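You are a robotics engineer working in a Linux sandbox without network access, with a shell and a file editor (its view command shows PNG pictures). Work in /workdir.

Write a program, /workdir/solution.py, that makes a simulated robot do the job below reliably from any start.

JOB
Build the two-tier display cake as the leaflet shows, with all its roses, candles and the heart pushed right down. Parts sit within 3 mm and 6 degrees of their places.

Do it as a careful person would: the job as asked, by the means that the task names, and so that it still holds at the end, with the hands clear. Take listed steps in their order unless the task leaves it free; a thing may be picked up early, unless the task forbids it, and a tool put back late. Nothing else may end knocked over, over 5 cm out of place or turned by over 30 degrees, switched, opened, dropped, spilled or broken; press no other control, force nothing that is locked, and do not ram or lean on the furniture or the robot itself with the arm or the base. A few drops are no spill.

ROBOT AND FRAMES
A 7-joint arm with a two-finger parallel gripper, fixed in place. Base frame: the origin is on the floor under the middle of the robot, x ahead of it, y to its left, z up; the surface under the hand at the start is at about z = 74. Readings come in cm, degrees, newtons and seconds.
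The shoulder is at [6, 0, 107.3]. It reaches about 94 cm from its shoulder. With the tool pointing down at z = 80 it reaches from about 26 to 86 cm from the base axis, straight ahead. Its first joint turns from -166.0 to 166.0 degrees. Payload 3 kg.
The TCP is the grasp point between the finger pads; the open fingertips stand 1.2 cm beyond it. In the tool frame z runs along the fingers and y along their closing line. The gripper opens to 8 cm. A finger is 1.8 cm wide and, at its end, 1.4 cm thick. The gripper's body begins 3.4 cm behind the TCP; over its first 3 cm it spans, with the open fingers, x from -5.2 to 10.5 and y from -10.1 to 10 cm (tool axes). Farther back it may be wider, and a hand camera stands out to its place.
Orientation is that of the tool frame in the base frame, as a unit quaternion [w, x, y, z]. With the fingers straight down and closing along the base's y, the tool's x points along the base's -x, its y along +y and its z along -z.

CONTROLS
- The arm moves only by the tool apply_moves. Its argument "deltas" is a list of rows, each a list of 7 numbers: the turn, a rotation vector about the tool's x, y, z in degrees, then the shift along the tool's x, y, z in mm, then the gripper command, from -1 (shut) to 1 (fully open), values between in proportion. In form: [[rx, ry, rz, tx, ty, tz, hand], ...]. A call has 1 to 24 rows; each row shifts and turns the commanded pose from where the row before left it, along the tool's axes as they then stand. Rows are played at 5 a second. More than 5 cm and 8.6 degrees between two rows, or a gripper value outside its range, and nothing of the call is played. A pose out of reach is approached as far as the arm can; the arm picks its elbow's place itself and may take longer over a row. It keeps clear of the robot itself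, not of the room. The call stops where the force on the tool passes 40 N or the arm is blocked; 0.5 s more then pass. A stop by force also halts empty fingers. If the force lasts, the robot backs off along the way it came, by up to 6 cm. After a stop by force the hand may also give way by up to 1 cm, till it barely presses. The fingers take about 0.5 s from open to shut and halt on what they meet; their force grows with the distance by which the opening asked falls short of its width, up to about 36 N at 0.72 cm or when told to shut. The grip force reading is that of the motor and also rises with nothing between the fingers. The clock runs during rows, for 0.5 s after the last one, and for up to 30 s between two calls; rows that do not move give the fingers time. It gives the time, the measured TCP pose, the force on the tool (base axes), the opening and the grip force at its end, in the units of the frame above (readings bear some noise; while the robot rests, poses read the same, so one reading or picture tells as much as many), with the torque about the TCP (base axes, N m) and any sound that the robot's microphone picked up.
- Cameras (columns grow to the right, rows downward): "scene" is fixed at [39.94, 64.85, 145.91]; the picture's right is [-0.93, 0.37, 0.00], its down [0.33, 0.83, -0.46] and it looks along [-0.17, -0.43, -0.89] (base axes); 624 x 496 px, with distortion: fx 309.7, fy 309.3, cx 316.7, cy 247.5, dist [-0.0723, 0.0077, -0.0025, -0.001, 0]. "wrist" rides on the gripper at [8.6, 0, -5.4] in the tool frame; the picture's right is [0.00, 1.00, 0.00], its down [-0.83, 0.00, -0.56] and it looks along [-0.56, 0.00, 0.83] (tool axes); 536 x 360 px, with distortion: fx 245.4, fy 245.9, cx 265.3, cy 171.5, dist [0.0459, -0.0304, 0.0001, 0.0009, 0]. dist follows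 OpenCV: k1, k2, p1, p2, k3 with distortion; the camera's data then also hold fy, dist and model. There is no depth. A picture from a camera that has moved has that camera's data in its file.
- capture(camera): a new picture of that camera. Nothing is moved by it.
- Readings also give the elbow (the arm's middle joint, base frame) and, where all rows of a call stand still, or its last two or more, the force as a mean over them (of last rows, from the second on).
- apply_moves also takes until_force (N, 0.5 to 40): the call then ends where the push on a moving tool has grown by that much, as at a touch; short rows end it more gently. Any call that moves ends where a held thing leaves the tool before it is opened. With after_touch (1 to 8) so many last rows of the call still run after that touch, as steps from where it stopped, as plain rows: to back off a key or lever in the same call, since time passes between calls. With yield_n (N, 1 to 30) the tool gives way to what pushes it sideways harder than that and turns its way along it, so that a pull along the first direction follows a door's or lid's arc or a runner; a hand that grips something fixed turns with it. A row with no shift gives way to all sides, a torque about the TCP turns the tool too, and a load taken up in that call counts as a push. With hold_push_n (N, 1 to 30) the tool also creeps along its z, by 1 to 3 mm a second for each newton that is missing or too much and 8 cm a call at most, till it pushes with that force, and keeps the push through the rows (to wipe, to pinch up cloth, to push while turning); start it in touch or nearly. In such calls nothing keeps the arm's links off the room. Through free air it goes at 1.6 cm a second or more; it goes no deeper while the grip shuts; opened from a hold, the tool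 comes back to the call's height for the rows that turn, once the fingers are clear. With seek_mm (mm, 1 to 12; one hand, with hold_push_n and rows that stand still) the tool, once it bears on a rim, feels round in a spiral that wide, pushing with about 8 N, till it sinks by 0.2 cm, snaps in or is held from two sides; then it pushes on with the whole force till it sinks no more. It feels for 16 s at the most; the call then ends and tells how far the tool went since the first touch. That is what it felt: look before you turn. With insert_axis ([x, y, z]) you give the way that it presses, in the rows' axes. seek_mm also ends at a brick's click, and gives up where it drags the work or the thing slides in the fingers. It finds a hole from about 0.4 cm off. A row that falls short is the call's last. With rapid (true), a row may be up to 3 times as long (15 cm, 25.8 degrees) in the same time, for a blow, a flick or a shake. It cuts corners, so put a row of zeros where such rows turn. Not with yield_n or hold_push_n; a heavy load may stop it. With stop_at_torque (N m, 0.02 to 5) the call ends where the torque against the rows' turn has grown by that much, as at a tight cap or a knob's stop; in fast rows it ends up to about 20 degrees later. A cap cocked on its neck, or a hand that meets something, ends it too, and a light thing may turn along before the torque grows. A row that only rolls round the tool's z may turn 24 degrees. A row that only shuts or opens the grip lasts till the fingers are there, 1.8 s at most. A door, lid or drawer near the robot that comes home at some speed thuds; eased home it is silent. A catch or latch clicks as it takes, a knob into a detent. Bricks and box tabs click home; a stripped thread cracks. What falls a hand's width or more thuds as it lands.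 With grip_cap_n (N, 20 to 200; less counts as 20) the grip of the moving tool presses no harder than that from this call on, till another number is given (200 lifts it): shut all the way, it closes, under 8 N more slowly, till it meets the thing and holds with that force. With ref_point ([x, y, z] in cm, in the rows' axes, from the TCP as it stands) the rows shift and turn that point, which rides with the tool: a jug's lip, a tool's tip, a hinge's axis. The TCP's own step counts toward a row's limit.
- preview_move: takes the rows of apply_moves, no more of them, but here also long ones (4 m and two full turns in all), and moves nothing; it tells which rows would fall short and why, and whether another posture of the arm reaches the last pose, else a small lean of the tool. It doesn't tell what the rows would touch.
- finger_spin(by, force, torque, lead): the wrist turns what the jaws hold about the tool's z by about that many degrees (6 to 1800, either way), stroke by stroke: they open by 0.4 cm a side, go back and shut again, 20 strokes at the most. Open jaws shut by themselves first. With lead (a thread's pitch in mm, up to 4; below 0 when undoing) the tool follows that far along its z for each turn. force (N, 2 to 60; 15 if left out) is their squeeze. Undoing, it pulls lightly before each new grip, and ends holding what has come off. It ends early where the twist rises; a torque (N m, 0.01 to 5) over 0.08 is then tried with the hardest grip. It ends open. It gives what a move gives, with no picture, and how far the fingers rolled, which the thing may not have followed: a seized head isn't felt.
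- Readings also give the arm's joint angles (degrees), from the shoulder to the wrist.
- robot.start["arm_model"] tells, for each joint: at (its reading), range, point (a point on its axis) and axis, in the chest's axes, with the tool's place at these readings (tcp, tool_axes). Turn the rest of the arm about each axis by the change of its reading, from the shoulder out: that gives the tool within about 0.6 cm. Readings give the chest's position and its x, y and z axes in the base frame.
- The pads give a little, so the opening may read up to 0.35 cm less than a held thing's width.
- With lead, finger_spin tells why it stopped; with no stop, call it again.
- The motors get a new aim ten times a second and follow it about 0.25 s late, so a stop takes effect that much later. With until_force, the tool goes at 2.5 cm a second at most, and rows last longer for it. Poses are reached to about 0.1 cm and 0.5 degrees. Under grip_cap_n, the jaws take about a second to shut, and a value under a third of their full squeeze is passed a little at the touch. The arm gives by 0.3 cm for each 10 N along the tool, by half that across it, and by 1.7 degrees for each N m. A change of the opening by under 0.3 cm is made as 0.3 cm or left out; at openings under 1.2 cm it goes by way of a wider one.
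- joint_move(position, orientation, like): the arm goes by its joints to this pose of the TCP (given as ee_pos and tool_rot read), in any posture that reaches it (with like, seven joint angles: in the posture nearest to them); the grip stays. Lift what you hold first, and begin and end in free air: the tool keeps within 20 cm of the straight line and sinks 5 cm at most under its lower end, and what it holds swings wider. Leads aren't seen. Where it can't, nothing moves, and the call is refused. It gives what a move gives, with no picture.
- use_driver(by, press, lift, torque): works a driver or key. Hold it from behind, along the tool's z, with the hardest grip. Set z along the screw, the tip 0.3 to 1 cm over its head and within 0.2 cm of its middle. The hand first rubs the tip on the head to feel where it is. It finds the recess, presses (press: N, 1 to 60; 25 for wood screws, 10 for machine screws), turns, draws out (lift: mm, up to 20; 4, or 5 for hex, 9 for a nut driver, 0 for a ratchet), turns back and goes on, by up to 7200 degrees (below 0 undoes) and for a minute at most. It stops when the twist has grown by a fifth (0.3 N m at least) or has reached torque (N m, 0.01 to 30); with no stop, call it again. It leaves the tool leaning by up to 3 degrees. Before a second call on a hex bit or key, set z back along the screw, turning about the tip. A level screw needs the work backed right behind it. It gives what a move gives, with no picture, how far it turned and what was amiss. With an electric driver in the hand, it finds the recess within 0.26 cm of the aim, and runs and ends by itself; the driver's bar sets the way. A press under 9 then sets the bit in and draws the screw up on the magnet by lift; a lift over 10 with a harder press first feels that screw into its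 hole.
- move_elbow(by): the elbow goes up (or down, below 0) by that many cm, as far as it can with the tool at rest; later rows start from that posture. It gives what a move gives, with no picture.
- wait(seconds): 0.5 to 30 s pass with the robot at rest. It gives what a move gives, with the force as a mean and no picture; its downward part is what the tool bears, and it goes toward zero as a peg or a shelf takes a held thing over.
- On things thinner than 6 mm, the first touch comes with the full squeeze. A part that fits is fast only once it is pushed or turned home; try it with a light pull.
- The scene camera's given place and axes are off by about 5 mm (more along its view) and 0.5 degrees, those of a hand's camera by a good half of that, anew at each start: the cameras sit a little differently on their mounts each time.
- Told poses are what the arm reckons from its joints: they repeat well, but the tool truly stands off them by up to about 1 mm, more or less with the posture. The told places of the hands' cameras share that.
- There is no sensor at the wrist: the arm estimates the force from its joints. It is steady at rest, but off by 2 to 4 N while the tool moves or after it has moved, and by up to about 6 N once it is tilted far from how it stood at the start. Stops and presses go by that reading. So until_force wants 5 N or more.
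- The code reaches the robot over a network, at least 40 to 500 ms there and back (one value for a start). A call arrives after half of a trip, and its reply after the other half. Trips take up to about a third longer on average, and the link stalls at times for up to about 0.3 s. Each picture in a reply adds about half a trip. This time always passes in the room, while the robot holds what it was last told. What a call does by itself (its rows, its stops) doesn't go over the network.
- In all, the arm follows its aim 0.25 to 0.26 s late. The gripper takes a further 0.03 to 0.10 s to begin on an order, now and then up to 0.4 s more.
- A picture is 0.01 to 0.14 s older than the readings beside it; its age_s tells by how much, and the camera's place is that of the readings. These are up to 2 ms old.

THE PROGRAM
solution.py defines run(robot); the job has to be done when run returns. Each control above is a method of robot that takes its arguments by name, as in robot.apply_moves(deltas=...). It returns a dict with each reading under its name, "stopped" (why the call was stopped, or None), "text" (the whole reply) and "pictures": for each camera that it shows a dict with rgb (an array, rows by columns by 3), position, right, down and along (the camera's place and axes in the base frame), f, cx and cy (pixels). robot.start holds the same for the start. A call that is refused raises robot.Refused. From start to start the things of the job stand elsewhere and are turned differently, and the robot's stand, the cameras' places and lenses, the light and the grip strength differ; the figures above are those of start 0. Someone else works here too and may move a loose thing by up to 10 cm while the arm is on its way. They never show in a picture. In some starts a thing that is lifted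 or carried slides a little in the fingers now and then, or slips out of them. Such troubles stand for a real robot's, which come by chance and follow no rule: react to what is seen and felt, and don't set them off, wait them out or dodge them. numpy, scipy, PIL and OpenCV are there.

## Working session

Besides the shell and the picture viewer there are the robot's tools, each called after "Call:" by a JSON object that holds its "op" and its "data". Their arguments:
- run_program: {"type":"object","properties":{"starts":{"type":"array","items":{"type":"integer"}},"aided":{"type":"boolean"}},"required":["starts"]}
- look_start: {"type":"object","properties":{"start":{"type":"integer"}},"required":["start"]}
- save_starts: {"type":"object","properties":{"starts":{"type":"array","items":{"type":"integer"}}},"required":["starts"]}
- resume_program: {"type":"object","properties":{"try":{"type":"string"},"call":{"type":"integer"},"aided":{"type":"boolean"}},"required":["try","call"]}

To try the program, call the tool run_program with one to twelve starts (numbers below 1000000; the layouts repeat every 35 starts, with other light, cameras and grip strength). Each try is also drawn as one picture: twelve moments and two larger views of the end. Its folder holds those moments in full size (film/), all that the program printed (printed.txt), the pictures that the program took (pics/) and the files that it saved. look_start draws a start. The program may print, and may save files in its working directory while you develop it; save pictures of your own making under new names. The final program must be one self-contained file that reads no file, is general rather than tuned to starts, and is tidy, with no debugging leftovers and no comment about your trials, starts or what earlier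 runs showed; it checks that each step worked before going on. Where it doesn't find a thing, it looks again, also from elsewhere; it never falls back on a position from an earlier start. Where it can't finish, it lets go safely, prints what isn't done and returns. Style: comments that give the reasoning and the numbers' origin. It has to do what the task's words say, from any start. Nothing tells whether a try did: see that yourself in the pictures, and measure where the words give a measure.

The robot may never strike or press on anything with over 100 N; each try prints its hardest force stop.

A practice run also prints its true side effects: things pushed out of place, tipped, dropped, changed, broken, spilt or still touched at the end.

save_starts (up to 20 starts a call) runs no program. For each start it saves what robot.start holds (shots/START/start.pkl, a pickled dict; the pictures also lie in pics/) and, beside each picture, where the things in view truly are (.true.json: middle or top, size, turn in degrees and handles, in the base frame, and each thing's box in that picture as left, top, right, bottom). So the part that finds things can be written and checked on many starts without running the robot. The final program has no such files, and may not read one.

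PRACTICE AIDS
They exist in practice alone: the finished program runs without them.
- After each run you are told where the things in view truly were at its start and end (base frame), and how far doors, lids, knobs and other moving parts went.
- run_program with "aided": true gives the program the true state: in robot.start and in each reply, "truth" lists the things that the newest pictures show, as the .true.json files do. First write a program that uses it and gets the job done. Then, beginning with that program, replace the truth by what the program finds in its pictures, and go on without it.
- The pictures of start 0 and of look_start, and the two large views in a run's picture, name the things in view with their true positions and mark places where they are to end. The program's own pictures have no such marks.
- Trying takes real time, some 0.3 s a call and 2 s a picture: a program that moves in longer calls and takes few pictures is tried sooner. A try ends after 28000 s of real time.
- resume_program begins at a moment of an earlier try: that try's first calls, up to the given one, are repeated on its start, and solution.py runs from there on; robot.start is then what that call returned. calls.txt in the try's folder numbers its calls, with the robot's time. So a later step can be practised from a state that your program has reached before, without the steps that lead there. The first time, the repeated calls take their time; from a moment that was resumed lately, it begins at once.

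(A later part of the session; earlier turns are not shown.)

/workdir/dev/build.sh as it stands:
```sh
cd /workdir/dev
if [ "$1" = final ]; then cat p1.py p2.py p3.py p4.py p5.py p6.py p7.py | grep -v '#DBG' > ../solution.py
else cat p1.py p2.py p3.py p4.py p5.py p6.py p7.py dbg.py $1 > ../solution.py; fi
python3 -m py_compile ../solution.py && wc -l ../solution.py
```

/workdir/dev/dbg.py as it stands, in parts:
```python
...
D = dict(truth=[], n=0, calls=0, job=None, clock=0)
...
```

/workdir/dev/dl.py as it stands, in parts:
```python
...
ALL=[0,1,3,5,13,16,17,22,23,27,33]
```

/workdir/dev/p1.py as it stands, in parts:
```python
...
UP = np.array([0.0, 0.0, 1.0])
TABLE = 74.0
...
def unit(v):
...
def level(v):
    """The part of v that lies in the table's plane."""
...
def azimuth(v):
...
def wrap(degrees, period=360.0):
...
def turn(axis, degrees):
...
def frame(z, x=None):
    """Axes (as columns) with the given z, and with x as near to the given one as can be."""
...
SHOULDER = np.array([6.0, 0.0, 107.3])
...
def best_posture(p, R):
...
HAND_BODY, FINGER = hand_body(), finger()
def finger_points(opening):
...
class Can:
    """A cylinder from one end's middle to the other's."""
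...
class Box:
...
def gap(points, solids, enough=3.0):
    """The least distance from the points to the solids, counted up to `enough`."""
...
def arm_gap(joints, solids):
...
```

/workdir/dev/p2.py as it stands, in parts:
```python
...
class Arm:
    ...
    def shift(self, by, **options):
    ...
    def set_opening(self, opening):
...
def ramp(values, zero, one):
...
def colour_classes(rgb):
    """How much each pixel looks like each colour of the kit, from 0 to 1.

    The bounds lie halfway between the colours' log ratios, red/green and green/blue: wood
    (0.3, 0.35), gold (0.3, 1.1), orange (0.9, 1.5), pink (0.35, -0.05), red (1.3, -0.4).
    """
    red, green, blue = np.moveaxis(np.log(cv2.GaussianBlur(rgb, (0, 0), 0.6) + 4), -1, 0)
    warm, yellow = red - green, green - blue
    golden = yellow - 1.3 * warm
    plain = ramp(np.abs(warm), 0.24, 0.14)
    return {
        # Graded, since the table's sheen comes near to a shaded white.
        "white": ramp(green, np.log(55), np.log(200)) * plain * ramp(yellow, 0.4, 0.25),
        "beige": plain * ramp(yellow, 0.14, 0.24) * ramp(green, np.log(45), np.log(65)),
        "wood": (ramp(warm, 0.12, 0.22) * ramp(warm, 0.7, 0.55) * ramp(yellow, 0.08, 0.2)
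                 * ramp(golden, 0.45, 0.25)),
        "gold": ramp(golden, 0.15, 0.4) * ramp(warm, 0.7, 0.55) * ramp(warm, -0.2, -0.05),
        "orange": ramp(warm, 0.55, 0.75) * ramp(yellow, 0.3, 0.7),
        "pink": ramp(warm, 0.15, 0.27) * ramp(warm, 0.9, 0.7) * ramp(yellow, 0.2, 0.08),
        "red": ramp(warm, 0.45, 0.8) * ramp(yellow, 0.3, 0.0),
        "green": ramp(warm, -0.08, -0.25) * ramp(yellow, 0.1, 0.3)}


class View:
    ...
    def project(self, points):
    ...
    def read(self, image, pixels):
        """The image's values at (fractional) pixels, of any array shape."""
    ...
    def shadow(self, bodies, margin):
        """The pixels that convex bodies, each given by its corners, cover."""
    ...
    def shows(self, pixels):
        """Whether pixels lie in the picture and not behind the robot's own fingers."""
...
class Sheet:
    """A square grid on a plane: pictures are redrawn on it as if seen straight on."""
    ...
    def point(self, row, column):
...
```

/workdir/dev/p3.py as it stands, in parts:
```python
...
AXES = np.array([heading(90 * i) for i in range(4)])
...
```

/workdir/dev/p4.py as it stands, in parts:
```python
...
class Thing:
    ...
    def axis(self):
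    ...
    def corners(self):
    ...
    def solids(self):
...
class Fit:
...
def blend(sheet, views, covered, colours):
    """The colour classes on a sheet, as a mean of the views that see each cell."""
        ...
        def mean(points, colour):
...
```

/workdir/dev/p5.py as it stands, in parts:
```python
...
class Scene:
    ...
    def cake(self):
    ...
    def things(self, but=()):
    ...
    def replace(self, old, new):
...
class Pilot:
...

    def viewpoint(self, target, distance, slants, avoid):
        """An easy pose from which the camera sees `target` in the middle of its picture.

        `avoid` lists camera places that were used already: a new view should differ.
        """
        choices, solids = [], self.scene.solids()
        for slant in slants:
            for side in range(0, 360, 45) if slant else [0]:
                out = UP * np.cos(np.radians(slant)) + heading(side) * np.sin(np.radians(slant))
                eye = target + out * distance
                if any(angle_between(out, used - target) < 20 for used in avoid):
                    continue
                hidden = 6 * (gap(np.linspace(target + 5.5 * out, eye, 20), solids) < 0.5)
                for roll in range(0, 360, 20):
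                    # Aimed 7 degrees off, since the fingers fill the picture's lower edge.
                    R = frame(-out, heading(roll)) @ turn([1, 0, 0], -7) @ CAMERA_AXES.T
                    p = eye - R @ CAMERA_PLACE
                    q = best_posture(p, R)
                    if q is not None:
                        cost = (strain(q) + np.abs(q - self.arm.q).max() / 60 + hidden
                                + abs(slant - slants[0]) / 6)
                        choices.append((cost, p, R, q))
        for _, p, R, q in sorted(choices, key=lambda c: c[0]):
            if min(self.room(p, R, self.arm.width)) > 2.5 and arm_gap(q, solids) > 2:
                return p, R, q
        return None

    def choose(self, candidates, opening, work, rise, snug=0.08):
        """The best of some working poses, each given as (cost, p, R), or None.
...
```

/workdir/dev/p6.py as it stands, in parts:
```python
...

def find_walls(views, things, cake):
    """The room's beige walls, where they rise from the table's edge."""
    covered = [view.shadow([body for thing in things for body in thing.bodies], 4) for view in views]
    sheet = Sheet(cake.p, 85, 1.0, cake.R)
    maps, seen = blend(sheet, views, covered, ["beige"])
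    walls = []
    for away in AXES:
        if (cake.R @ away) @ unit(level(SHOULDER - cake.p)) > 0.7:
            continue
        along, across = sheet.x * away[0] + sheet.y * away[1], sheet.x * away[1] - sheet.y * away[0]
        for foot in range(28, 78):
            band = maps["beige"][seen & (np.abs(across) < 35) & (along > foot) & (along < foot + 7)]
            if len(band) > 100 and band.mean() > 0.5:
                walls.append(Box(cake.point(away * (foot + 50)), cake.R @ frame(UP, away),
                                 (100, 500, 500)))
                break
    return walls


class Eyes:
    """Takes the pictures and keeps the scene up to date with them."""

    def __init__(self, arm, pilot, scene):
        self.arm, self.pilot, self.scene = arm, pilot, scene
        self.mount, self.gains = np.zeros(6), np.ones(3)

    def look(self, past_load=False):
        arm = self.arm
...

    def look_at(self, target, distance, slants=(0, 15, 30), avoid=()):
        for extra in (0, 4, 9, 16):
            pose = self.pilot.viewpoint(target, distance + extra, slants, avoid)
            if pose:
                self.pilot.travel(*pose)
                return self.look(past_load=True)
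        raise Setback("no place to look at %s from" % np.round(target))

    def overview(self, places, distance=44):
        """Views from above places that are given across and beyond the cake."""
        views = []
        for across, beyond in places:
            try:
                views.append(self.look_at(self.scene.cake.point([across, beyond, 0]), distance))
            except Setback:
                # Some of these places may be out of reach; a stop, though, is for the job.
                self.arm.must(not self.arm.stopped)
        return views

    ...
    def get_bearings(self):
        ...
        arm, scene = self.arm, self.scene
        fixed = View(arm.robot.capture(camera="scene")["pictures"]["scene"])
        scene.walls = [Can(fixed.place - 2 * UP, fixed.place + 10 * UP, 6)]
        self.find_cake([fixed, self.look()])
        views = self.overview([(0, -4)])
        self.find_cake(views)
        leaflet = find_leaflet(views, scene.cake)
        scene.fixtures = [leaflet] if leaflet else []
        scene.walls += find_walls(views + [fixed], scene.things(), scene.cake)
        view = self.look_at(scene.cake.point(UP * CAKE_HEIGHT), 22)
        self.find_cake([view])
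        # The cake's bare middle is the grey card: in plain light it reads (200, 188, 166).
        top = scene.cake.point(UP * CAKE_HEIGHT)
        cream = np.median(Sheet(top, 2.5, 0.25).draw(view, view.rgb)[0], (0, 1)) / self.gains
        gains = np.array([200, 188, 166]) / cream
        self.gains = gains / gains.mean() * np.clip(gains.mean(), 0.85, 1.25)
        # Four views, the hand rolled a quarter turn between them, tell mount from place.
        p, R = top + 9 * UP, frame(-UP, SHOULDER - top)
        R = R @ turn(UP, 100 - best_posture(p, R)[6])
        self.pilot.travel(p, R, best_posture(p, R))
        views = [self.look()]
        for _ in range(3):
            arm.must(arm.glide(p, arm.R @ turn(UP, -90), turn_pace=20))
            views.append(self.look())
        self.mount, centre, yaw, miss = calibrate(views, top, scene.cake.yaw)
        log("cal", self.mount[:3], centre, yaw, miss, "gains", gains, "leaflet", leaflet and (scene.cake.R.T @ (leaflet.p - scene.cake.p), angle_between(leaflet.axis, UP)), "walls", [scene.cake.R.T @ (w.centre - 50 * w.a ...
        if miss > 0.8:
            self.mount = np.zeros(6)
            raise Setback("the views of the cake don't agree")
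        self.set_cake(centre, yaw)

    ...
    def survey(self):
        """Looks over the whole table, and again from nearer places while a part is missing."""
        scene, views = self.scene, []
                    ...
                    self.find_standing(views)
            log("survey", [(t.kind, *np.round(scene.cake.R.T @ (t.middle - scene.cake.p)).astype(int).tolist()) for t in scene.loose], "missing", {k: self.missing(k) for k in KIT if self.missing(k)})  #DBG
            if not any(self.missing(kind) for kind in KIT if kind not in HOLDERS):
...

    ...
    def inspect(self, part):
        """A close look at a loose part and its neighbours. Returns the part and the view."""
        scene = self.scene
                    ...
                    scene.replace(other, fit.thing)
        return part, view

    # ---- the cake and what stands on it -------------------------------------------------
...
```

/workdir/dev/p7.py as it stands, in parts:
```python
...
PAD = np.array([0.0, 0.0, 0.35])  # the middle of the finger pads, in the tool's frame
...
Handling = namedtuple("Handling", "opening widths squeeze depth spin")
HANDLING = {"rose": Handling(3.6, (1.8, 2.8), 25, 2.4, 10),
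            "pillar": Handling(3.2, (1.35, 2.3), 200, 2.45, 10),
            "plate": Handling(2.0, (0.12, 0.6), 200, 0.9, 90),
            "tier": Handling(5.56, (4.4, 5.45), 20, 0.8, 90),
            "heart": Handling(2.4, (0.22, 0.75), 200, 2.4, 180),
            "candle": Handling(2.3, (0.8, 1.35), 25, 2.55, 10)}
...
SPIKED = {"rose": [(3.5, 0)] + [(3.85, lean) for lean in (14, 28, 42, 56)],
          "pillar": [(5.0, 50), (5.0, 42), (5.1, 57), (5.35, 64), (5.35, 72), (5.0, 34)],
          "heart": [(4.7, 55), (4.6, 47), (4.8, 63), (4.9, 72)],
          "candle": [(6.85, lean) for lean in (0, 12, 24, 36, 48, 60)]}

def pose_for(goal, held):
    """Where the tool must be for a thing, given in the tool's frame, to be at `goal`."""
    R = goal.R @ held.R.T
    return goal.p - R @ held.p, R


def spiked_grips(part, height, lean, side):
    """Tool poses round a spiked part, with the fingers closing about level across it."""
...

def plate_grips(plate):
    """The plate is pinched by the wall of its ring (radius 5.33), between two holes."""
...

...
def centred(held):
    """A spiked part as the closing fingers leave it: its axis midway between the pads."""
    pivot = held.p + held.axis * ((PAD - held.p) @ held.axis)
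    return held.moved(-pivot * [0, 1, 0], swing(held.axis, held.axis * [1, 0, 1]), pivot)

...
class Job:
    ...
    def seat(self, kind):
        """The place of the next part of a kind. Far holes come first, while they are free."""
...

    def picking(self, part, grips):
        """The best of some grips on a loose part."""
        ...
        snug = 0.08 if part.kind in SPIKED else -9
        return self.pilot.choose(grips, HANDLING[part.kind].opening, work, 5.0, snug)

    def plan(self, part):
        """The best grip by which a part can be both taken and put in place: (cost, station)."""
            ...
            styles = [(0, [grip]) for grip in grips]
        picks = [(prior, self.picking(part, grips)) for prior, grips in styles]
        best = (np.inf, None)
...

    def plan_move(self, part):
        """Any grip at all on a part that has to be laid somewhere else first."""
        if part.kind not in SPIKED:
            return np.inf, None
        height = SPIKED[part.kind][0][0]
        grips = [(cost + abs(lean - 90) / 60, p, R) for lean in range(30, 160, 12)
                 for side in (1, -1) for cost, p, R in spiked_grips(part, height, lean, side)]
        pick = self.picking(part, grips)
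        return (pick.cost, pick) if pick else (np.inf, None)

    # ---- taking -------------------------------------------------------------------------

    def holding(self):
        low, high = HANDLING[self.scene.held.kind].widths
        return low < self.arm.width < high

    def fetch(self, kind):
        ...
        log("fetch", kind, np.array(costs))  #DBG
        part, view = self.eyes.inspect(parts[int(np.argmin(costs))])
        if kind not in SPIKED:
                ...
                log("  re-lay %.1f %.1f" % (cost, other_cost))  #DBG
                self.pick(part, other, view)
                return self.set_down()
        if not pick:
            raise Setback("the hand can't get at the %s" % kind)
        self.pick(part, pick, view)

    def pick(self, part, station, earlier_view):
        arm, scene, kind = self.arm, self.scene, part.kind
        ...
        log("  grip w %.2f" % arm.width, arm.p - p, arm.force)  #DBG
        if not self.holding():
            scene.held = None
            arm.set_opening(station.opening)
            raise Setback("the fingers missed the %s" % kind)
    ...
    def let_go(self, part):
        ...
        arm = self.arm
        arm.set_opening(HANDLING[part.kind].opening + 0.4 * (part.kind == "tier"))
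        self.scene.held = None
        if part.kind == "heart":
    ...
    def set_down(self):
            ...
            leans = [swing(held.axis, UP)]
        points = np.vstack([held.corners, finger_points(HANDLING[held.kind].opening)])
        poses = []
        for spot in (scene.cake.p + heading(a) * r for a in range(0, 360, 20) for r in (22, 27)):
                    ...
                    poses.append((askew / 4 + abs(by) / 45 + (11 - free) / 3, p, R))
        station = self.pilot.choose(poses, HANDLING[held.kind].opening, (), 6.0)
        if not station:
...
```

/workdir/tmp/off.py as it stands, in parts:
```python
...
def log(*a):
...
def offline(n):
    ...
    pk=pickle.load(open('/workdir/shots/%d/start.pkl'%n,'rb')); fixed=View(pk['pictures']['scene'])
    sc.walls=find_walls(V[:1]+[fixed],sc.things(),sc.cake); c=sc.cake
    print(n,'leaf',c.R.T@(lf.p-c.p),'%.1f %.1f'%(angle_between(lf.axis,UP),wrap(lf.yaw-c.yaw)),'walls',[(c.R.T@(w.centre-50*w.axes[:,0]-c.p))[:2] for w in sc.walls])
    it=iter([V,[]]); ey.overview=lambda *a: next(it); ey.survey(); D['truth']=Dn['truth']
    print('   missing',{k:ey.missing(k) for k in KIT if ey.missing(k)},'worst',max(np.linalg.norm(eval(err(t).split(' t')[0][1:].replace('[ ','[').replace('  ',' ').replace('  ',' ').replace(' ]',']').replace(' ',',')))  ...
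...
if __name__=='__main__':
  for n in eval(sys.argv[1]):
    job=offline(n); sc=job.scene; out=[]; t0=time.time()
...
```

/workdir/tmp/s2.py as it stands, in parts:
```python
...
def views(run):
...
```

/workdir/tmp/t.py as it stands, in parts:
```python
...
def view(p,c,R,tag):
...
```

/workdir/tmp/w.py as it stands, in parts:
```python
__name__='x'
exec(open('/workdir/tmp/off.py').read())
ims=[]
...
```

View /workdir/tmp/a.png

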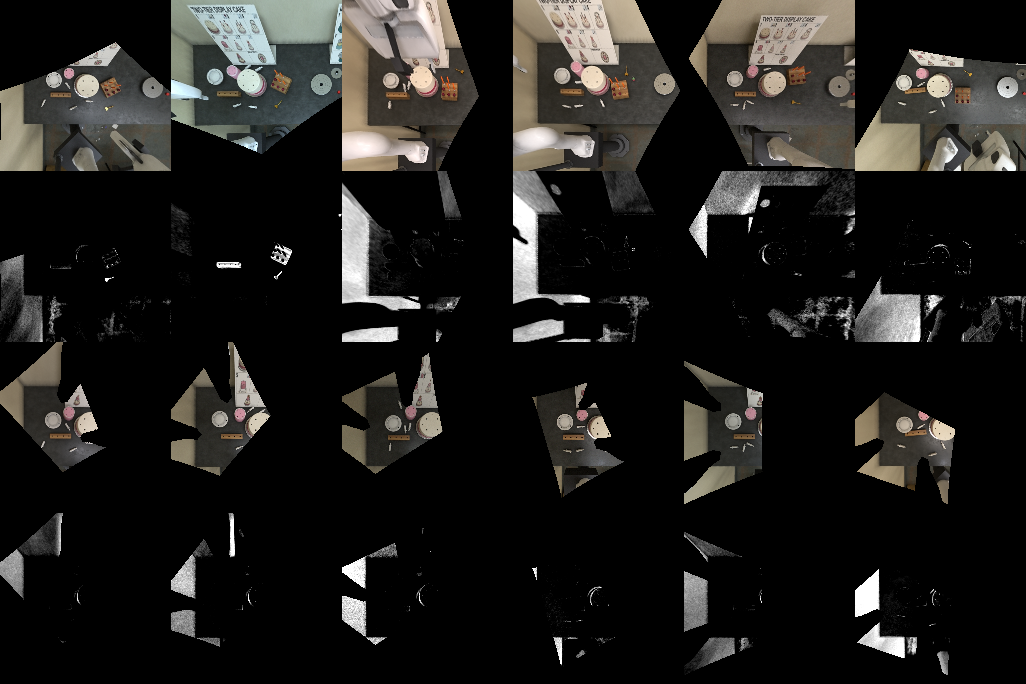

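```bash
cd /workdir/dev; python3 - <<'E'
s=open('p2.py').read()
s=s.replace('''        "beige": plain * ramp(yellow, 0.14, 0.24) * ramp(green, np.log(45), np.log(65)),
''','''        "light": np.exp(green) / 255,
''').replace('''    plain = ramp(np.abs(warm), 0.24, 0.14)
''','').replace('''        "white": ramp(green, np.log(55), np.log(200)) * plain * ramp(yellow, 0.4, 0.25),''','''        "white": (ramp(green, np.log(55), np.log(200)) * ramp(np.abs(warm), 0.24, 0.14)
                  * ramp(yellow, 0.4, 0.25)),''')
open('p2.py','w').write(s)
s=open('p6.py').read()
a=s.index('def find_walls'); b=s.index('class Eyes')
s=s[:a]+'''def find_walls(views, things, cake):
    """The room's walls: where, all along a line, the dark table gives way to something light."""
    covered = [view.shadow([body for thing in things for body in thing.bodies], 4) for view in views]
    sheet = Sheet(cake.p, 85, 1.0, cake.R)
    maps, seen = blend(sheet, views, covered, ["light"])
    light = maps["light"] > 1.3 * np.median(maps["light"][seen & (np.hypot(sheet.x, sheet.y) < 40)])
    walls = []
    for away in AXES:
        if (cake.R @ away) @ unit(level(SHOULDER - cake.p)) > 0.7:
            continue
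        along, across = sheet.x * away[0] + sheet.y * away[1], sheet.x * away[1] - sheet.y * away[0]
        for foot in range(28, 78):
            band = light[seen & (np.abs(across) < 35) & (along > foot) & (along < foot + 7)]
            if len(band) > 100 and band.mean() > 0.7:
                walls.append(Box(cake.point(away * (foot + 50)), cake.R @ frame(UP, away),
                                 (100, 500, 500)))
                break
    return walls


'''+s[b:]
s=s.replace('''        scene.walls += find_walls(views + [fixed], scene.things(), scene.cake)
''','').replace(''', "walls", [scene.cake.R.T @ (w.centre - 50 * w.axes[:, 0] - scene.cake.p) for w in scene.walls[1:]])''',')')
s=s.replace('''            log("survey", [''','''            scene.walls[1:] = scene.walls[1:] or find_walls(views, scene.things(), scene.cake)
            log("walls", [(scene.cake.R.T @ (w.centre - 50 * w.axes[:, 0] - scene.cake.p))[:2] for w in scene.walls[1:]])  #DBG
            log("survey", [''')
open('p6.py','w').write(s)
s=open('../tmp/off.py').read()
s=s.replace('''    sc.walls=find_walls(V[:1]+[fixed],sc.things(),sc.cake); c=sc.cake
''','''    sc.walls=[Can(fixed.place-2*UP,fixed.place+10*UP,6)]; c=sc.cake; it=iter([V,[]]); ey.overview=lambda *a: next(it); ey.survey()
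''').replace("for w in sc.walls]","for w in sc.walls[1:]]").replace("    it=iter([V,[]]); ey.overview=lambda *a: next(it); ey.survey(); D['truth']","    D['truth']")
open('../tmp/off.py','w').write(s)
E
bash build.sh; cd ..; export OMP_NUM_THREADS=1 OPENBLAS_NUM_THREADS=1; (python3 tmp/off.py "[0,1,3,5,13,16]" > tmp/o1.txt 2>&1 &  python3 tmp/off.py "[17,22,23,27,33]" > tmp/o2.txt 2>&1; wait); cat tmp/o1.txt tmp/o2.txt | sed 's/array//g' | cut -c1-220
```

```text
2014 ../solution.py
0 leaf [ 0.37 20.36  0.02] 27.7 -1.0 walls [([-61.,   0.])]
   missing {'riser': 1} worst 0.2 4.4s
   rose 0.0 0.3 0.3 0.9 | pill 0.4 1.0 inf(m3.3) inf(minf) | plat 0.0 | tier 0.4 | hear 2.1 | cand 0.2 0.2 0.3 0.3 37s
1 leaf [ 0.1  20.59  0.01] 29.2 -0.1 walls [([-60.,   0.])]
   missing {'riser': 1, 'rose': 1} worst 1.55 10.0s
   rose 0.1 0.3 0.3 | pill 0.5 1.2 inf(minf) inf(minf) | plat 0.0 | tier 0.3 | hear 4.4 | cand 0.2 0.2 0.2 0.3 30s
3 leaf [ 0.53 20.02  0.  ] 26.4 -1.8 walls [([61., -0.])]
   missing {'riser': 1} worst 0.23 5.7s
   rose 0.0 0.3 1.1 3.4 | pill 0.5 1.6 3.0 inf(minf) | plat 0.0 | tier 0.4 | hear 1.9 | cand 0.2 0.2 0.2 0.2 32s
5 leaf [ 0.85 19.68  0.  ] 28.0 -0.0 walls [([-60.,   0.])]
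   missing {'riser': 1} worst 0.21 5.1s
   rose 0.0 0.3 0.3 0.8 | pill 0.9 inf(minf) 5.4 inf(minf) | plat 0.0 | tier 0.4 | hear inf(minf) | cand 0.2 0.2 0.2 0.3 40s
13 leaf [-1.1  19.84  0.03] 26.7 0.3 walls [([69., -0.])]
   missing {'riser': 1} worst 0.17 5.5s
   rose 0.0 0.3 1.5 inf(m1.7) | pill 0.8 1.9 0.6 inf(m4.3) | plat 0.0 | tier 0.3 | hear 5.9 | cand 0.2 0.2 0.3 0.3 32s
16 leaf [-0.09 20.85  0.02] 28.9 0.0 walls [([-60.,   0.])]
   missing {'riser': 1} worst 0.2 4.6s
   rose 0.0 0.3 0.3 0.3 | pill 1.0 1.6 inf(m3.7) inf(minf) | plat 1.9 | tier 0.4 | hear 4.1 | cand 0.2 0.2 0.2 0.3 41s
17 leaf [ 1.19 19.96 -0.  ] 29.4 -0.4 walls [([ 0., 54.])]
   missing {'riser': 1} worst 0.31 4.7s
   rose 0.0 0.3 0.3 0.2 | pill 1.0 3.4 inf(minf) inf(minf) | plat 0.0 | tier 0.4 | hear inf(minf) | cand 0.2 0.2 0.2 0.3 39s
22 leaf [-0.06 20.6   0.01] 28.6 -0.1 walls [([-60.,   0.])]
   missing {'riser': 1} worst 0.28 4.9s
   rose 0.0 0.3 0.2 0.3 | pill 0.7 1.8 2.3 inf(minf) | plat 0.0 | tier 0.3 | hear 1.4 | cand 0.2 0.3 0.2 0.3 41s
23 leaf [-0.11 20.6   0.  ] 28.0 0.1 walls [([71., -0.]), ([-60.,   0.])]
   missing {'riser': 1} worst 0.36 4.7s
   rose 0.0 0.3 0.4 1.4 | pill 0.6 1.7 1.8 inf(minf) | plat 0.0 | tier 0.3 | hear inf(minf) | cand 0.2 0.2 0.2 0.3 43s
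27 leaf [-0.05 20.66  0.01] 28.5 -0.1 walls [([74.,  0.]), ([-60.,  -0.])]
   missing {'riser': 1, 'rose': 1} worst 1.47 10.3s
   rose 0.3 0.3 0.8 | pill 2.1 2.3 3.4 inf(m2.4) | plat 0.0 | tier 0.4 | hear 5.8 | cand 0.2 0.2 0.2 0.3 30s
33 leaf [ 1.18 19.19  0.  ] 29.2 -1.1 walls [([41.,  0.]), ([-60.,  -0.])]
   missing {'riser': 1} worst 0.23 5.0s
   rose 0.0 0.3 0.1 2.0 | pill 0.5 1.4 1.5 inf(minf) | plat 0.0 | tier 0.3 | hear inf(m0.5) | cand 0.2 0.3 0.2 0.3 47s
```

```bash
cd /workdir; cat > tmp/aw.py <<'E'
__name__='x'
exec(open('/workdir/tmp/off.py').read())
ims=[]
for n in ALL:
    job=offline(n); sc=job.scene; c=sc.cake; im=np.full((300,400,3),40,np.uint8)
    px=lambda P:np.round(((P-c.p)@c.R)[...,:2]*[4,-4]+[230,130]).astype(np.int32)
    for t in sc.things():
        col=(160,160,160)
        if t.kind in('pillar','heart') or (t.kind=='rose' and t.axis[2]<.9):
            a,m=job.plan(t)[0],job.plan_move(t)[0]; col=(0,255,0) if a<9 else (0,255,255) if m<20 else (0,0,255)
            o=level(t.middle-SHOULDER)
            if a>9: print('     ',t.kind,(c.R.T@(t.middle-c.p))[:2].round(),'r %.0f tipaz %.0f'%(np.linalg.norm(o),wrap(azimuth(-t.axis)-azimuth(o))),'%.1f %.1f'%(a,m))
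            cv2.circle(im,tuple(px(t.p)),2,(255,0,255),-1)
        for b in t.bodies: cv2.polylines(im,[cv2.convexHull(px(b))],True,col,1)
    for r in (70,80): cv2.circle(im,tuple(px(SHOULDER)),4*r,(120,60,60),1)
    cv2.putText(im,str(n),(5,20),0,.6,(255,255,255),1); ims.append(im)
ims.append(ims[0]*0)
cv2.imwrite('/workdir/tmp/a.png',np.vstack([np.hstack(ims[i:i+4]) for i in range(0,12,4)]))
E
rm -f tmp/a.png; export OMP_NUM_THREADS=1; python3 tmp/aw.py 1 | grep '^      ' 
```

```text
      pillar [-18.   0.] r 72 tipaz -162 inf 3.3
      pillar [  3. -15.] r 54 tipaz -93 inf infTraceback (most recent call last):
  File "/workdir/tmp/aw.py", line 10, in <module>
    a,m=job.plan(t)[0],job.plan_move(t)[0]; col=(0,255,0) if a<9 else (0,255,255) if m<20 else (0,0,255)
        ~~~~~~~~^^^
  File "<string>", line 1706, in plan
  File "<string>", line 1680, in placing
  File "<string>", line 1671, in seat
IndexError: list index out of range
```

View /workdir/tmp/a.png

```text
The path /workdir/tmp/a.png does not exist. Please provide a valid path.
```

```bash
cd /workdir; python3 - <<'E'
s=open('dev/p7.py').read()
a=s.index('def plate_grips')
s=s[:a]+'''def level_grips(point, across, opening, floor, reach, cost):
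    """Tool poses that close along `across` at a point, leaning either way over the table.

    The fingertips reach `reach` cm past the point, but stay above the height `floor`.
    """
    grips = []
    for side in (1, -1):
        for lean in range(-24, 61, 12):
            R = frame(-UP, side * np.cross(across, UP)) @ turn([0, 1, 0], lean)
            p = point - R[:, 2] * (1.2 - reach)
            lift = max(0, floor + 0.14 - (finger_points(opening) @ R[2] + p[2]).min())
            # Rather than rise, a leaning hand draws back along its fingers.
            grips.append((cost + abs(lean) / 40 + lift, p + UP * lift, R))
    return grips


def odd_grips(part):
    """Grips, as (opening, poses), that serve only to move a spiked part somewhere else."""
    height, opening = SPIKED[part.kind][0][0], HANDLING[part.kind].opening
    yield opening, [(cost + abs(lean - 90) / 60, p, R) for lean in range(30, 160, 12)
                    for side in (1, -1) for cost, p, R in spiked_grips(part, height, lean, side)]
    if abs(part.axis[2]) > 0.6:
        return
    floor = max(TABLE, part.corners[:, 2].min() - 0.05)
    along = unit(level(part.axis))
    across = np.cross(UP, along)
    # Askew: the part swings into line as the fingers close.
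    for skew in (15, -15, 30, -30) + ((45, -45) if part.kind in ("heart", "candle") else ()):
        wider = (opening + 1.8 * np.sin(np.radians(abs(skew)))) / np.cos(np.radians(skew))
        yield wider, level_grips(part.point(UP * height), turn(UP, skew) @ across, wider, floor,
                                 0.85, abs(skew) / 12)
    if part.kind == "pillar":
        # Lengthwise, by the collars' outer faces, the fingertips just short of spike and peg.
        yield 6.4, level_grips(part.point(UP * 4.96), along, 6.4, floor, -0.62, 2)
    if part.kind == "heart":
        # Slantwise across the blade, from one straight edge to the other lobe.
        for side in (1, -1):
            middle = part.point(UP * 8.2) + 0.4 * side * across
            yield 4.6, level_grips(middle, unit(along + side * across), 4.6, floor, 0.85, 2)


'''+s[a:]
a=s.index('    def plan_move'); b=s.index('    # ---- taking')
s=s[:a]+'''    def plan_move(self, part):
        """Any grip at all on a part that has to be laid somewhere else first."""
        picks = [self.picking(part, grips, opening) for opening, grips in
                 (odd_grips(part) if part.kind in SPIKED else ())]
        return min(((pick.cost, pick) for pick in picks if pick), key=lambda option: option[0],
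                   default=(np.inf, None))

'''+s[b:]
s=s.replace("def picking(self, part, grips):","def picking(self, part, grips, opening):").replace("self.pilot.choose(grips, HANDLING[part.kind].opening, work, 5.0, snug)","self.pilot.choose(grips, opening, work, 5.0, snug)").replace("picks = [(prior, self.picking(part, grips)) for prior, grips in styles]","opening = HANDLING[part.kind].opening\n        picks = [(prior, self.picking(part, grips, opening)) for prior, grips in styles]")
open('dev/p7.py','w').write(s)
s=open('tmp/aw.py').read()
s=s.replace("a,m=job.plan(t)[0],job.plan_move(t)[0]; col","""keep0=(sc.stack[:],sc.loose[:])
            if t.kind=='heart':
                for k in ('plate','tier'): sc.stack.append(job.seat(k))
                sc.loose=[u for u in sc.loose if u.kind not in('plate','tier','pillar','rose')]
            a=job.plan(t)[0]; m,st=job.plan_move(t) if a>9 else (0,None); sc.stack,sc.loose=keep0
            if st:
                for P in (HAND_BODY[HAND_BODY[:,2]>-4.1],): cv2.polylines(im,[cv2.convexHull(px(P@st.R.T+st.p))],True,(255,200,0),1)
            col""").replace("'%.1f %.1f'%(a,m))","'%.1f %.1f'%(a,m),st and st.opening,n)")
s=s.replace("for n in ALL:","for n in eval(sys.argv[1]):").replace("ims.append(ims[0]*0)\n","ims+=[ims[0]*0]*(12-len(ims))\n")
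open('tmp/aw.py','w').write(s)
E
bash dev/build.sh; rm -f tmp/a.png; export OMP_NUM_THREADS=1; python3 tmp/aw.py ALL | grep '^      ' 
```

```text
2053 ../solution.py
      pillar [-18.   0.] r 72 tipaz -162 inf 2.3 6.4 0
      pillar [  3. -15.] r 54 tipaz -93 inf 2.3 6.4 0
      pillar [-6. 17.] r 75 tipaz 131 inf inf None 1
      pillar [ 3. 14.] r 73 tipaz 129 inf inf None 1
      pillar [-15.   1.] r 66 tipaz 24 inf 3.2 6.4 3
      pillar [-18.   0.] r 64 tipaz 158 inf 3.5 4.73427220735493 5
      pillar [-22.  -2.] r 62 tipaz 175 inf 2.0 6.4 5
      pillar [-27.  22.] r 87 tipaz 7 inf inf None 5
      heart [32. 16.] r 88 tipaz 95 inf inf None 5
      pillar [-18.   1.] r 59 tipaz -90 inf 3.3 4.73427220735493 13
      rose [35.  5.] r 79 tipaz -100 inf 1.7 3.6 13
      pillar [-26.   2.] r 76 tipaz -170 inf 3.7 3.2 16
      pillar [-6. 15.] r 81 tipaz -170 inf inf None 16
      pillar [-20.  -0.] r 67 tipaz 85 inf inf None 17
      pillar [-18.   3.] r 70 tipaz 95 inf inf None 17
      heart [20.  9.] r 76 tipaz -69 inf inf None 17
      pillar [-3. 16.] r 74 tipaz -85 inf 2.7 6.4 22
      pillar [-1. 15.] r 73 tipaz -158 inf inf None 23
      heart [14. 15.] r 73 tipaz -42 inf 3.9 2.96697137936022 23
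      pillar [-18.  -1.] r 64 tipaz -120 inf 2.4 3.2 27
      pillar [-19.   1.] r 64 tipaz -79 inf inf None 33
      heart [26. 13.] r 76 tipaz 74 inf 0.5 2.4 33
```

View /workdir/tmp/a.png

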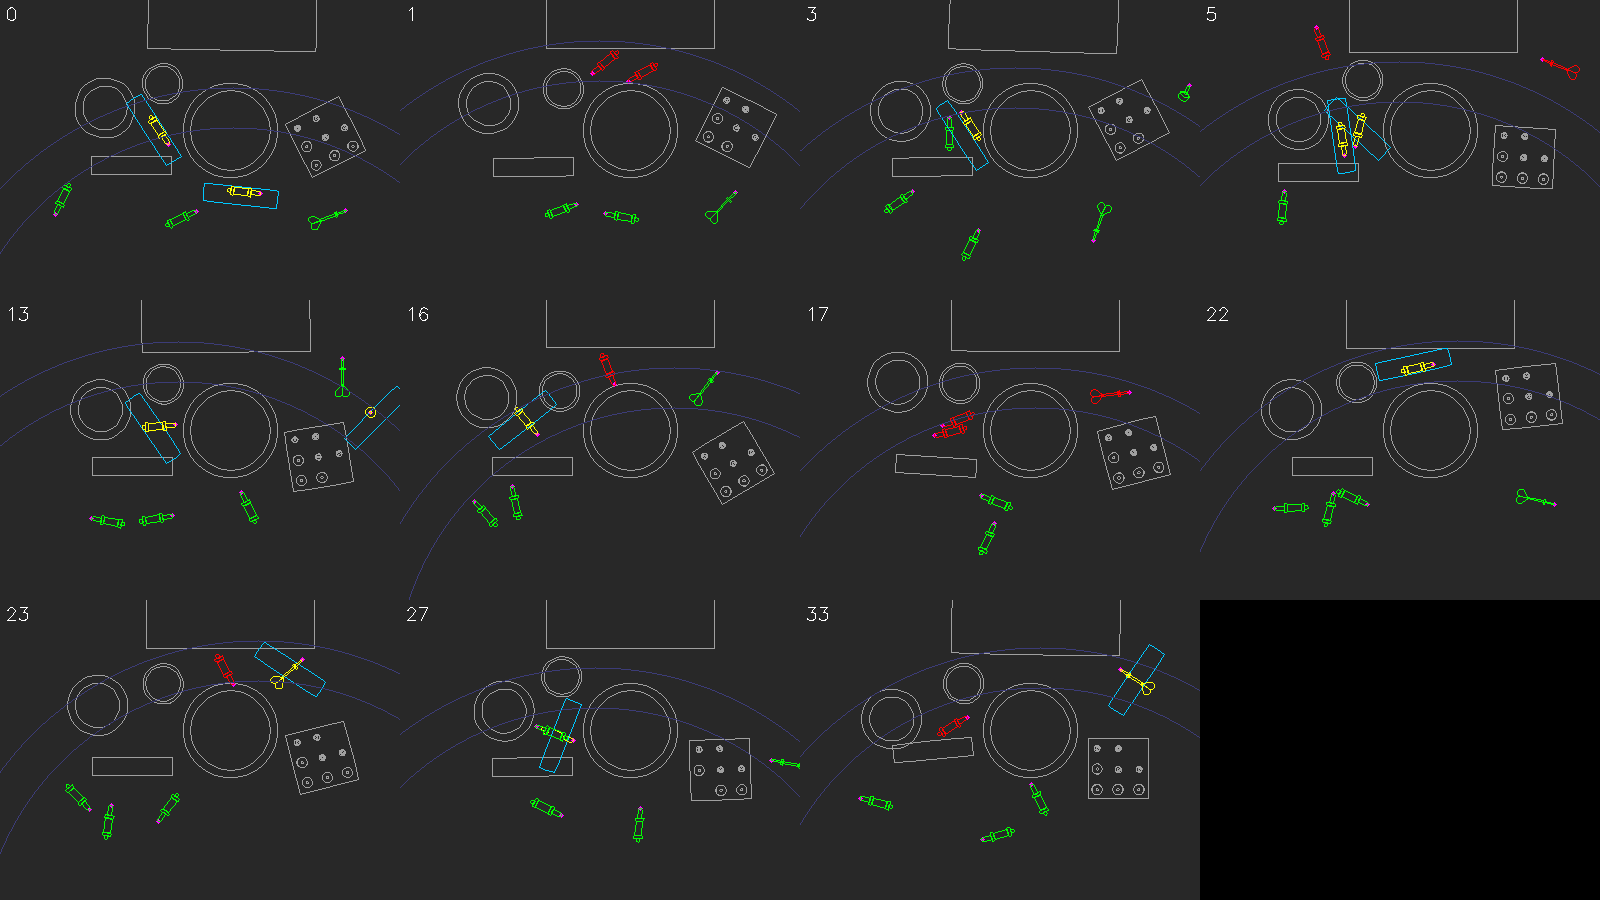

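```bash
cd /workdir; cat > tmp/aw2.py <<'E'
__name__='x'
exec(open('/workdir/tmp/off.py').read())
def worst(job,part,p,R,w):
    sc=job.scene; B=HAND_BODY@R.T+p; F=finger_points(w)@R.T+p; o=[]
    for t in sc.things():
        o.append((gap(B,t.solids),'B'+t.kind[:4]))
        if t is not part: o.append((gap(F,t.solids),'F'+t.kind[:4]))
    o.append((B[:,2].min()-74,'Btab')); return min(o)
for n,xy in eval(sys.argv[1]):
    job=offline(n); sc=job.scene; c=sc.cake; part=min(sc.loose,key=lambda t:np.linalg.norm((c.R.T@(t.middle-c.p))[:2]-xy))
    if part.kind=='heart':
        for k in ('plate','tier'): sc.stack.append(job.seat(k))
        sc.loose=[u for u in sc.loose if u.kind not in('plate','tier','pillar','rose')]
    else: sc.loose=[u for u in sc.loose if u.kind!='rose']
    along=unit(level(part.axis)); across=np.cross(UP,along); out=[]
    for h,d in (((1.2,1),(2.7,2.2),(5,1.7),(7.2,2.2),(7.95,.8)) if part.kind=='pillar' else ((1.2,.5),(4.7,.5),(8.4,3.5))):
      for skew in (0,10,-10,20,-20,30,-30,45,-45,60,-60,90):
        if skew==90 and h!=5: continue
        w=(d+.9+1.8*np.sin(np.radians(abs(skew))))/np.cos(np.radians(skew)) if skew<90 else 5.9
        if w>8: continue
        best=(-9,'reach')
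        for side in (1,-1):
          for lean in range(-24,61,6):
            R=frame(-UP,side*np.cross(turn(UP,skew)@across,UP))@turn([0,1,0],lean); p=part.point(UP*h)-R[:,2]*(1.2-(.45 if skew<90 else -.62)); p=p+UP*max(0,74.14-(finger_points(w)@R[2]+p[2]).min())
            q=best_posture(p,R)
            if q is None: continue
            g=min(worst(job,part,p,R,w),(arm_gap(q,sc.solids())-.2,'arm'))
            if g[0]>best[0]: best=(g[0],g[1],lean)
        out.append((best[0],'h%.1f s%d %.2f %s'%(h,skew,best[0],best[1:])))
    print('      ',n,xy,' | '.join(o[1] for o in sorted(out,reverse=True)[:5]).replace("'",""))
E
export OMP_NUM_THREADS=1; (python3 tmp/aw2.py "[(1,(-6,17)),(1,(3,14)),(5,(-27,22)),(5,(32,16)),(16,(-6,15))]" > tmp/o1.txt 2>&1 & python3 tmp/aw2.py "[(17,(-20,0)),(17,(-18,3)),(17,(20,9)),(23,(-1,15)),(33,(-19,1))]" > tmp/o2.txt 2>&1; wait); cat tmp/o1.txt tmp/o2.txt | grep -v 'leaf \[\|missing'
```

```text
       1 (-6, 17) h2.7 s30 0.92 (Bcake, 6) | h1.2 s30 0.82 (Bleaf, 18) | h5.0 s90 0.23 (Btier, 18) | h8.0 s45 0.15 (Bcake, 30) | h7.2 s45 0.15 (Bleaf, 24)
       1 (3, 14) h2.7 s45 0.95 (Bcake, 18) | h1.2 s60 0.45 (Fcake, 18) | h8.0 s30 0.27 (Bleaf, 12) | h5.0 s90 0.26 (Bleaf, 18) | h8.0 s20 0.23 (Bleaf, 12)
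       5 (-27, 22) h8.0 s0 -0.11 (Bleaf, 12) | h7.2 s-10 -0.11 (Btier, -12) | h8.0 s10 -0.12 (Bleaf, 12) | h7.2 s0 -0.12 (Bleaf, 18) | h5.0 s0 -0.13 (Btier, 36)
       5 (32, 16) h1.2 s60 -1.44 (arm, 42) | h4.7 s60 -3.20 (arm, 54) | h1.2 s-60 -3.74 (arm, 60) | h4.7 s-60 -4.21 (arm, 60) | h8.4 s30 -9.00 (reach,)
       16 (-6, 15) h8.0 s-30 0.34 (Bleaf, 24) | h7.2 s-30 0.19 (Btier, 24) | h5.0 s-30 -0.11 (Btier, 12) | h7.2 s20 -0.14 (Btier, 24) | h8.0 s20 -0.15 (Bleaf, 30)
       17 (-20, 0) h1.2 s60 2.20 (Bplat, 0) | h1.2 s45 2.00 (Bbar, -6) | h2.7 s45 1.61 (Fpill, -6) | h1.2 s30 1.60 (Fpill, 0) | h1.2 s20 1.23 (Fpill, 0)
       17 (-18, 3) h5.0 s30 -0.03 (Fpill, 24) | h5.0 s20 -0.14 (Fpill, 18) | h7.2 s20 -0.15 (Btier, 36) | h5.0 s10 -0.19 (Fpill, 6) | h8.0 s-45 -0.19 (Bcake, 0)
       17 (20, 9) h1.2 s-60 2.74 (Bbloc, 0) | h4.7 s60 2.26 (Bbloc, -6) | h1.2 s60 2.21 (Bbloc, -6) | h1.2 s-45 2.00 (arm, 12) | h1.2 s45 1.96 (Bbloc, -6)
       23 (-1, 15) h2.7 s-30 0.95 (Bcake, 18) | h2.7 s-20 0.95 (Bcake, 18) | h2.7 s-10 0.66 (Fcake, 18) | h2.7 s-45 0.43 (Fcake, 18) | h2.7 s0 0.20 (Fcake, 18)
       33 (-19, 1) h1.2 s10 0.51 (Fbar, 24) | h2.7 s10 0.30 (Btier, 0) | h5.0 s90 0.28 (Fbar, 0) | h2.7 s20 0.15 (Fbar, -12) | h1.2 s20 0.13 (Bbar, 30)
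```

```bash
cd /workdir; python3 - <<'E'
s=open('dev/p7.py').read()
a=s.index('def level_grips'); b=s.index('def plate_grips')
s=s[:a]+'''def level_grips(point, across, opening, floor, reach, cost):
    """Tool poses that close along `across` at a point, leaning either way over the table.

    The fingertips reach `reach` cm past the point, but stay above the height `floor`.
    """
    grips = []
    for side in (1, -1):
        for lean in range(-24, 61, 6):
            R = frame(-UP, side * np.cross(across, UP)) @ turn([0, 1, 0], lean)
            p = point - R[:, 2] * (1.2 - reach)
            lift = max(0, floor + 0.14 - (finger_points(opening) @ R[2] + p[2]).min())
            grips.append((cost + abs(lean) / 40 + lift, p + UP * lift, R))
    return grips


def odd_grips(part):
    """Grips, as (opening, poses), that serve only to move a spiked part somewhere else."""
    height, opening = SPIKED[part.kind][0][0], HANDLING[part.kind].opening
    yield opening, [(cost + abs(lean - 90) / 60, p, R) for lean in range(30, 160, 12)
                    for side in (1, -1) for cost, p, R in spiked_grips(part, height, lean, side)]
    if abs(part.axis[2]) > 0.6:
        return
    floor = max(TABLE, part.corners[:, 2].min() - 0.05)
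    along = unit(level(part.axis))
    across = np.cross(UP, along)
    if part.kind == "pillar":
        # Lengthwise, by the collars' outer faces, the fingertips just short of spike and peg.
        yield 6.2, level_grips(part.point(UP * 4.96), along, 6.2, floor, -0.62, 2)
    if part.kind == "heart":
        # Slantwise across the blade, from one straight edge to the other lobe.
        for side in (1, -1):
            middle = part.point(UP * 8.2) + 0.4 * side * across
            yield 4.4, level_grips(middle, unit(along + side * across), 4.4, floor, 0.85, 2)
    # Off its middle or askew: the part swings into line as the fingers close.
    for skew in (0, 10, -10, 20, -20, 30, -30, 45, -45, 60, -60):
        for rank, (height, thickness) in enumerate(WAISTS[part.kind]):
            askew = np.radians(abs(skew))
            opening = (thickness + 1.0 + 1.8 * np.sin(askew)) / np.cos(askew)
            if opening < 7:
                yield opening, level_grips(part.point(UP * height), turn(UP, skew) @ across, opening,
                                           floor, 0.55, abs(skew) / 12 + 0.4 * rank)


'''+s[b:]
s=s.replace('''

def pose_for(goal''','''# Where else they can be held, just to move them: the distance from the tip and the thickness.
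WAISTS = {"rose": [(3.4, 2.6)],
          "pillar": [(4.95, 1.7), (2.75, 2.2), (7.2, 2.2), (1.3, 1.0), (8.45, 0.8)],
          "heart": [(4.7, 0.5), (8.5, 3.5), (1.2, 0.5)],
          "candle": [(5.5, 1.1), (7.7, 1.1), (3.0, 1.5)]}


def pose_for(goal''')
a=s.index('    def plan_move'); b=s.index('    # ---- taking')
s=s[:a]+'''    def plan_move(self, part):
        """The best of any grips on a part that has to be laid somewhere else first."""
        best = (np.inf, None)
        for opening, grips in odd_grips(part) if part.kind in SPIKED else ():
            pick = self.picking(part, [grip for grip in grips if grip[0] < best[0]], opening)
            if pick and pick.cost < best[0]:
                best = (pick.cost, pick)
        return best

'''+s[b:]
s=s.replace('''    pivot = held.p + held.axis * ((PAD - held.p) @ held.axis)
''','''    if abs(held.axis[1]) > 0.95:
        return held
    pivot = held.p - held.axis * held.p[1] / held.axis[1] if abs(held.axis[1]) > 0.15 \\
        else held.p + held.axis * ((PAD - held.p) @ held.axis)
''')
s=s.replace('''        low, high = HANDLING[self.scene.held.kind].widths
        return low < self.arm.width < high
''','''        return self.arm.width > HANDLING[self.scene.held.kind].widths[0]
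''')
s=s.replace('''                self.pick(part, other, view)
''','''                self.pick(part, other, np.inf)
''').replace("        self.pick(part, pick, view)\n","        self.pick(part, pick, HANDLING[kind].widths[1])\n").replace("def pick(self, part, station, earlier_view):","def pick(self, part, station, widest):").replace('''        if not self.holding():
            scene.held = None
            arm.set_opening(station.opening)''','''        if not self.holding() or arm.width > widest:
            scene.held = None
            arm.set_opening(station.opening)''').replace("part, view = self.eyes.inspect(","part = self.eyes.inspect(")
s=s.replace('''        arm.set_opening(HANDLING[part.kind].opening + 0.4 * (part.kind == "tier"))
''','''        arm.set_opening(max(HANDLING[part.kind].opening, arm.width + 1.1))
''').replace('''        if part.kind == "heart":
            arm.shift(-3.5''','''        if part.kind == "heart" and part.axis[2] > 0.7:
            arm.shift(-3.5''')
s=s.replace('''        points = np.vstack([held.corners, finger_points(HANDLING[held.kind].opening)])
''','''        opening = max(HANDLING[held.kind].opening, arm.width + 1.1)
        points = np.vstack([held.corners, finger_points(opening)])
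''').replace("self.pilot.choose(poses, HANDLING[held.kind].opening, (), 6.0)","self.pilot.choose(poses, opening, (), 6.0)")
s=s.replace('"pillar": Handling(3.2, (1.35, 2.3)','"pillar": Handling(3.2, (0.4, 2.3)').replace('"rose": Handling(3.6, (1.8, 2.8)','"rose": Handling(3.6, (1.5, 2.8)')
open('dev/p7.py','w').write(s)

s=open('dev/p6.py').read()
s=s.replace("A close look at a loose part and its neighbours. Returns the part and the view.","A loose part as a close look shows it; its neighbours are measured anew, too.").replace("        return part, view\n","        return part\n")
a=s.index('def find_walls'); b=s.index('class Eyes')
s=s[:a]+'''def find_walls(views, cake):
    """Side walls: a long straight line at which the dark table gives way to something light."""
    walls, feet = [], np.arange(24, 86)
    for away in (cake.R[:, 0], -cake.R[:, 0]):
        points = cake.p + feet[:, None, None] * away + np.arange(-35, 36)[:, None] * cake.R[:, 1]
        steps = False
        for view in views:
            pixels = view.project(points)
            light = np.where(view.shows(pixels), view.read(view.rgb.mean(2), pixels), np.nan)
            steps = steps | (np.minimum(light[4:-3], light[7:]) > 1.25 * light[:-7])
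        # 28 cm of it at least: no round or loose thing has so long an edge.
        foot = np.argmax(steps.sum(1))
        if steps[foot].sum() >= 28:
            walls.append(Box(cake.p + away * (feet[foot] + 50), frame(UP, away), (100, 500, 500)))
    return walls


'''+s[b:]
s=s.replace("find_walls(views, scene.things(), scene.cake)","find_walls(views, scene.cake)")
s=s.replace("def look_at(self, target, distance, slants=(0, 15, 30), avoid=()):","def look_at(self, target, distance, slants=(0, 15, 30), avoid=(), wide=None):").replace("distance + extra, slants, avoid)","distance + extra, slants, avoid, wide)")
s=s.replace('''        views = []
        for across, beyond in places:
            try:
                views.append(self.look_at(self.scene.cake.point([across, beyond, 0]), distance))''','''        views, cake = [], self.scene.cake
        for across, beyond in places:
            try:
                views.append(self.look_at(cake.point([across, beyond, 0]), distance, wide=cake.R[:, 0]))''')
open('dev/p6.py','w').write(s)
s=open('dev/p5.py').read()
s=s.replace("def viewpoint(self, target, distance, slants, avoid):","def viewpoint(self, target, distance, slants, avoid, wide):").replace('''a new view should differ.
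''','''a new view should differ.
        `wide` is a direction that the picture's long side should follow, or None.
''').replace('''                                + abs(slant - slants[0]) / 6)
''','''                                + abs(slant - slants[0]) / 6)
                        if wide is not None:
                            cost += 8 * (1 - abs(R[:, 1] @ wide))
''')
open('dev/p5.py','w').write(s)
s=open('dev/p2.py').read()
s=s.replace('''        "light": np.exp(green) / 255,
''','')
open('dev/p2.py','w').write(s)
E
bash dev/build.sh; cat > tmp/t.py <<'E'
__name__='x'
exec(open('/workdir/tmp/off.py').read())
for n in ALL:
    VERB=n in(1,27); L=log
    def log(*a):
        if VERB and a[0] in('  sites',): print(*a)
    job=offline(n); c=job.scene.cake
    if VERB: print([(t['name'][-4:],*(c.R.T@(t['centre']-c.p)).round(1).tolist(),t['tilt']) for t in D['truth'] if t['name'] in('sugar rose','cake candle')])
E
python3 tmp/t.py 1 | sed 's/array//g' | cut -c1-330
```

```text
2064 ../solution.py
0 leaf [ 0.37 20.36  0.02] 27.7 -1.0 walls [([-58.,  -0.])]
   missing {'riser': 1} worst 0.2 4.8s
  sites r0.45/0.00 c0.87/0.51 r0.35/0.11 c0.95/0.66 c0.97/0.63 r0.94/0.43 c0.93/0.67 r0.96/0.59 r1.00/0.57
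  sites r0.45/0.00 c0.87/0.51 r0.35/0.11 c0.95/0.66 c0.97/0.63 r0.94/0.43 c0.93/0.67 r0.96/0.59 r1.00/0.57
1 leaf [ 0.1  20.59  0.01] 29.2 -0.1 walls [([-58.,   0.])]
   missing {'riser': 1, 'rose': 1} worst 1.55 10.0s
[('rose', 19.4, -1.3, 2.7, 0), ('rose', 24.0, -3.7, 2.7, 0), ('rose', 28.7, -6.0, 2.7, 0), ('rose', 21.7, 3.3, 2.7, 0), ('ndle', 26.3, 1.0, 4.9, 0), ('ndle', 31.0, -1.3, 4.9, 0), ('ndle', 23.9, 8.0, 4.9, 0), ('ndle', 28.7, 5.6, 4.9, 0)]
3 leaf [ 0.53 20.02  0.  ] 26.4 -1.8 walls []
   missing {'riser': 1} worst 0.23 5.8s
5 leaf [ 0.85 19.68  0.  ] 28.0 -0.0 walls [([-58.,  -0.])]
   missing {'riser': 1} worst 0.21 4.8s
13 leaf [-1.1  19.84  0.03] 26.7 0.3 walls []
   missing {'riser': 1} worst 0.17 5.3s
16 leaf [-0.09 20.85  0.02] 28.9 0.0 walls [([-58.,  -0.])]
   missing {'riser': 1} worst 0.2 4.3s
17 leaf [ 1.19 19.96 -0.  ] 29.4 -0.4 walls []
   missing {'riser': 1} worst 0.31 4.8s
22 leaf [-0.06 20.6   0.01] 28.6 -0.1 walls [([-58.,   0.])]
   missing {'riser': 1} worst 0.28 4.7s
23 leaf [-0.11 20.6   0.  ] 28.0 0.1 walls [([-58.,   0.])]
   missing {'riser': 1} worst 0.36 4.3s
  sites r0.70/0.47 r0.85/0.47 r0.60/0.40 c0.90/0.42 c0.87/0.38 r1.00/0.59 r0.45/0.00 c0.98/0.59 c0.95/0.60
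  sites r0.70/0.47 r0.85/0.47 r0.60/0.40 c0.90/0.42 c0.87/0.38 r1.00/0.59 r0.45/0.00 c0.98/0.59 c0.95/0.60
27 leaf [-0.05 20.66  0.01] 28.5 -0.1 walls [([-58.,  -0.])]
   missing {'riser': 1, 'rose': 1} worst 1.47 8.9s
[('rose', 17.4, -15.0, 2.7, 0), ('rose', 22.5, -14.9, 2.7, 0), ('rose', 27.8, -14.7, 2.7, 0), ('rose', 17.2, -9.8, 2.7, 0), ('ndle', 22.4, -9.7, 4.9, 0), ('ndle', 27.6, -9.5, 4.9, 0), ('ndle', 17.1, -4.7, 4.9, 0), ('ndle', 22.2, -4.4, 4.9, 0)]
33 leaf [ 1.18 19.19  0.  ] 29.2 -1.1 walls [([-58.,   0.])]
   missing {'riser': 1} worst 0.23 4.7s
```

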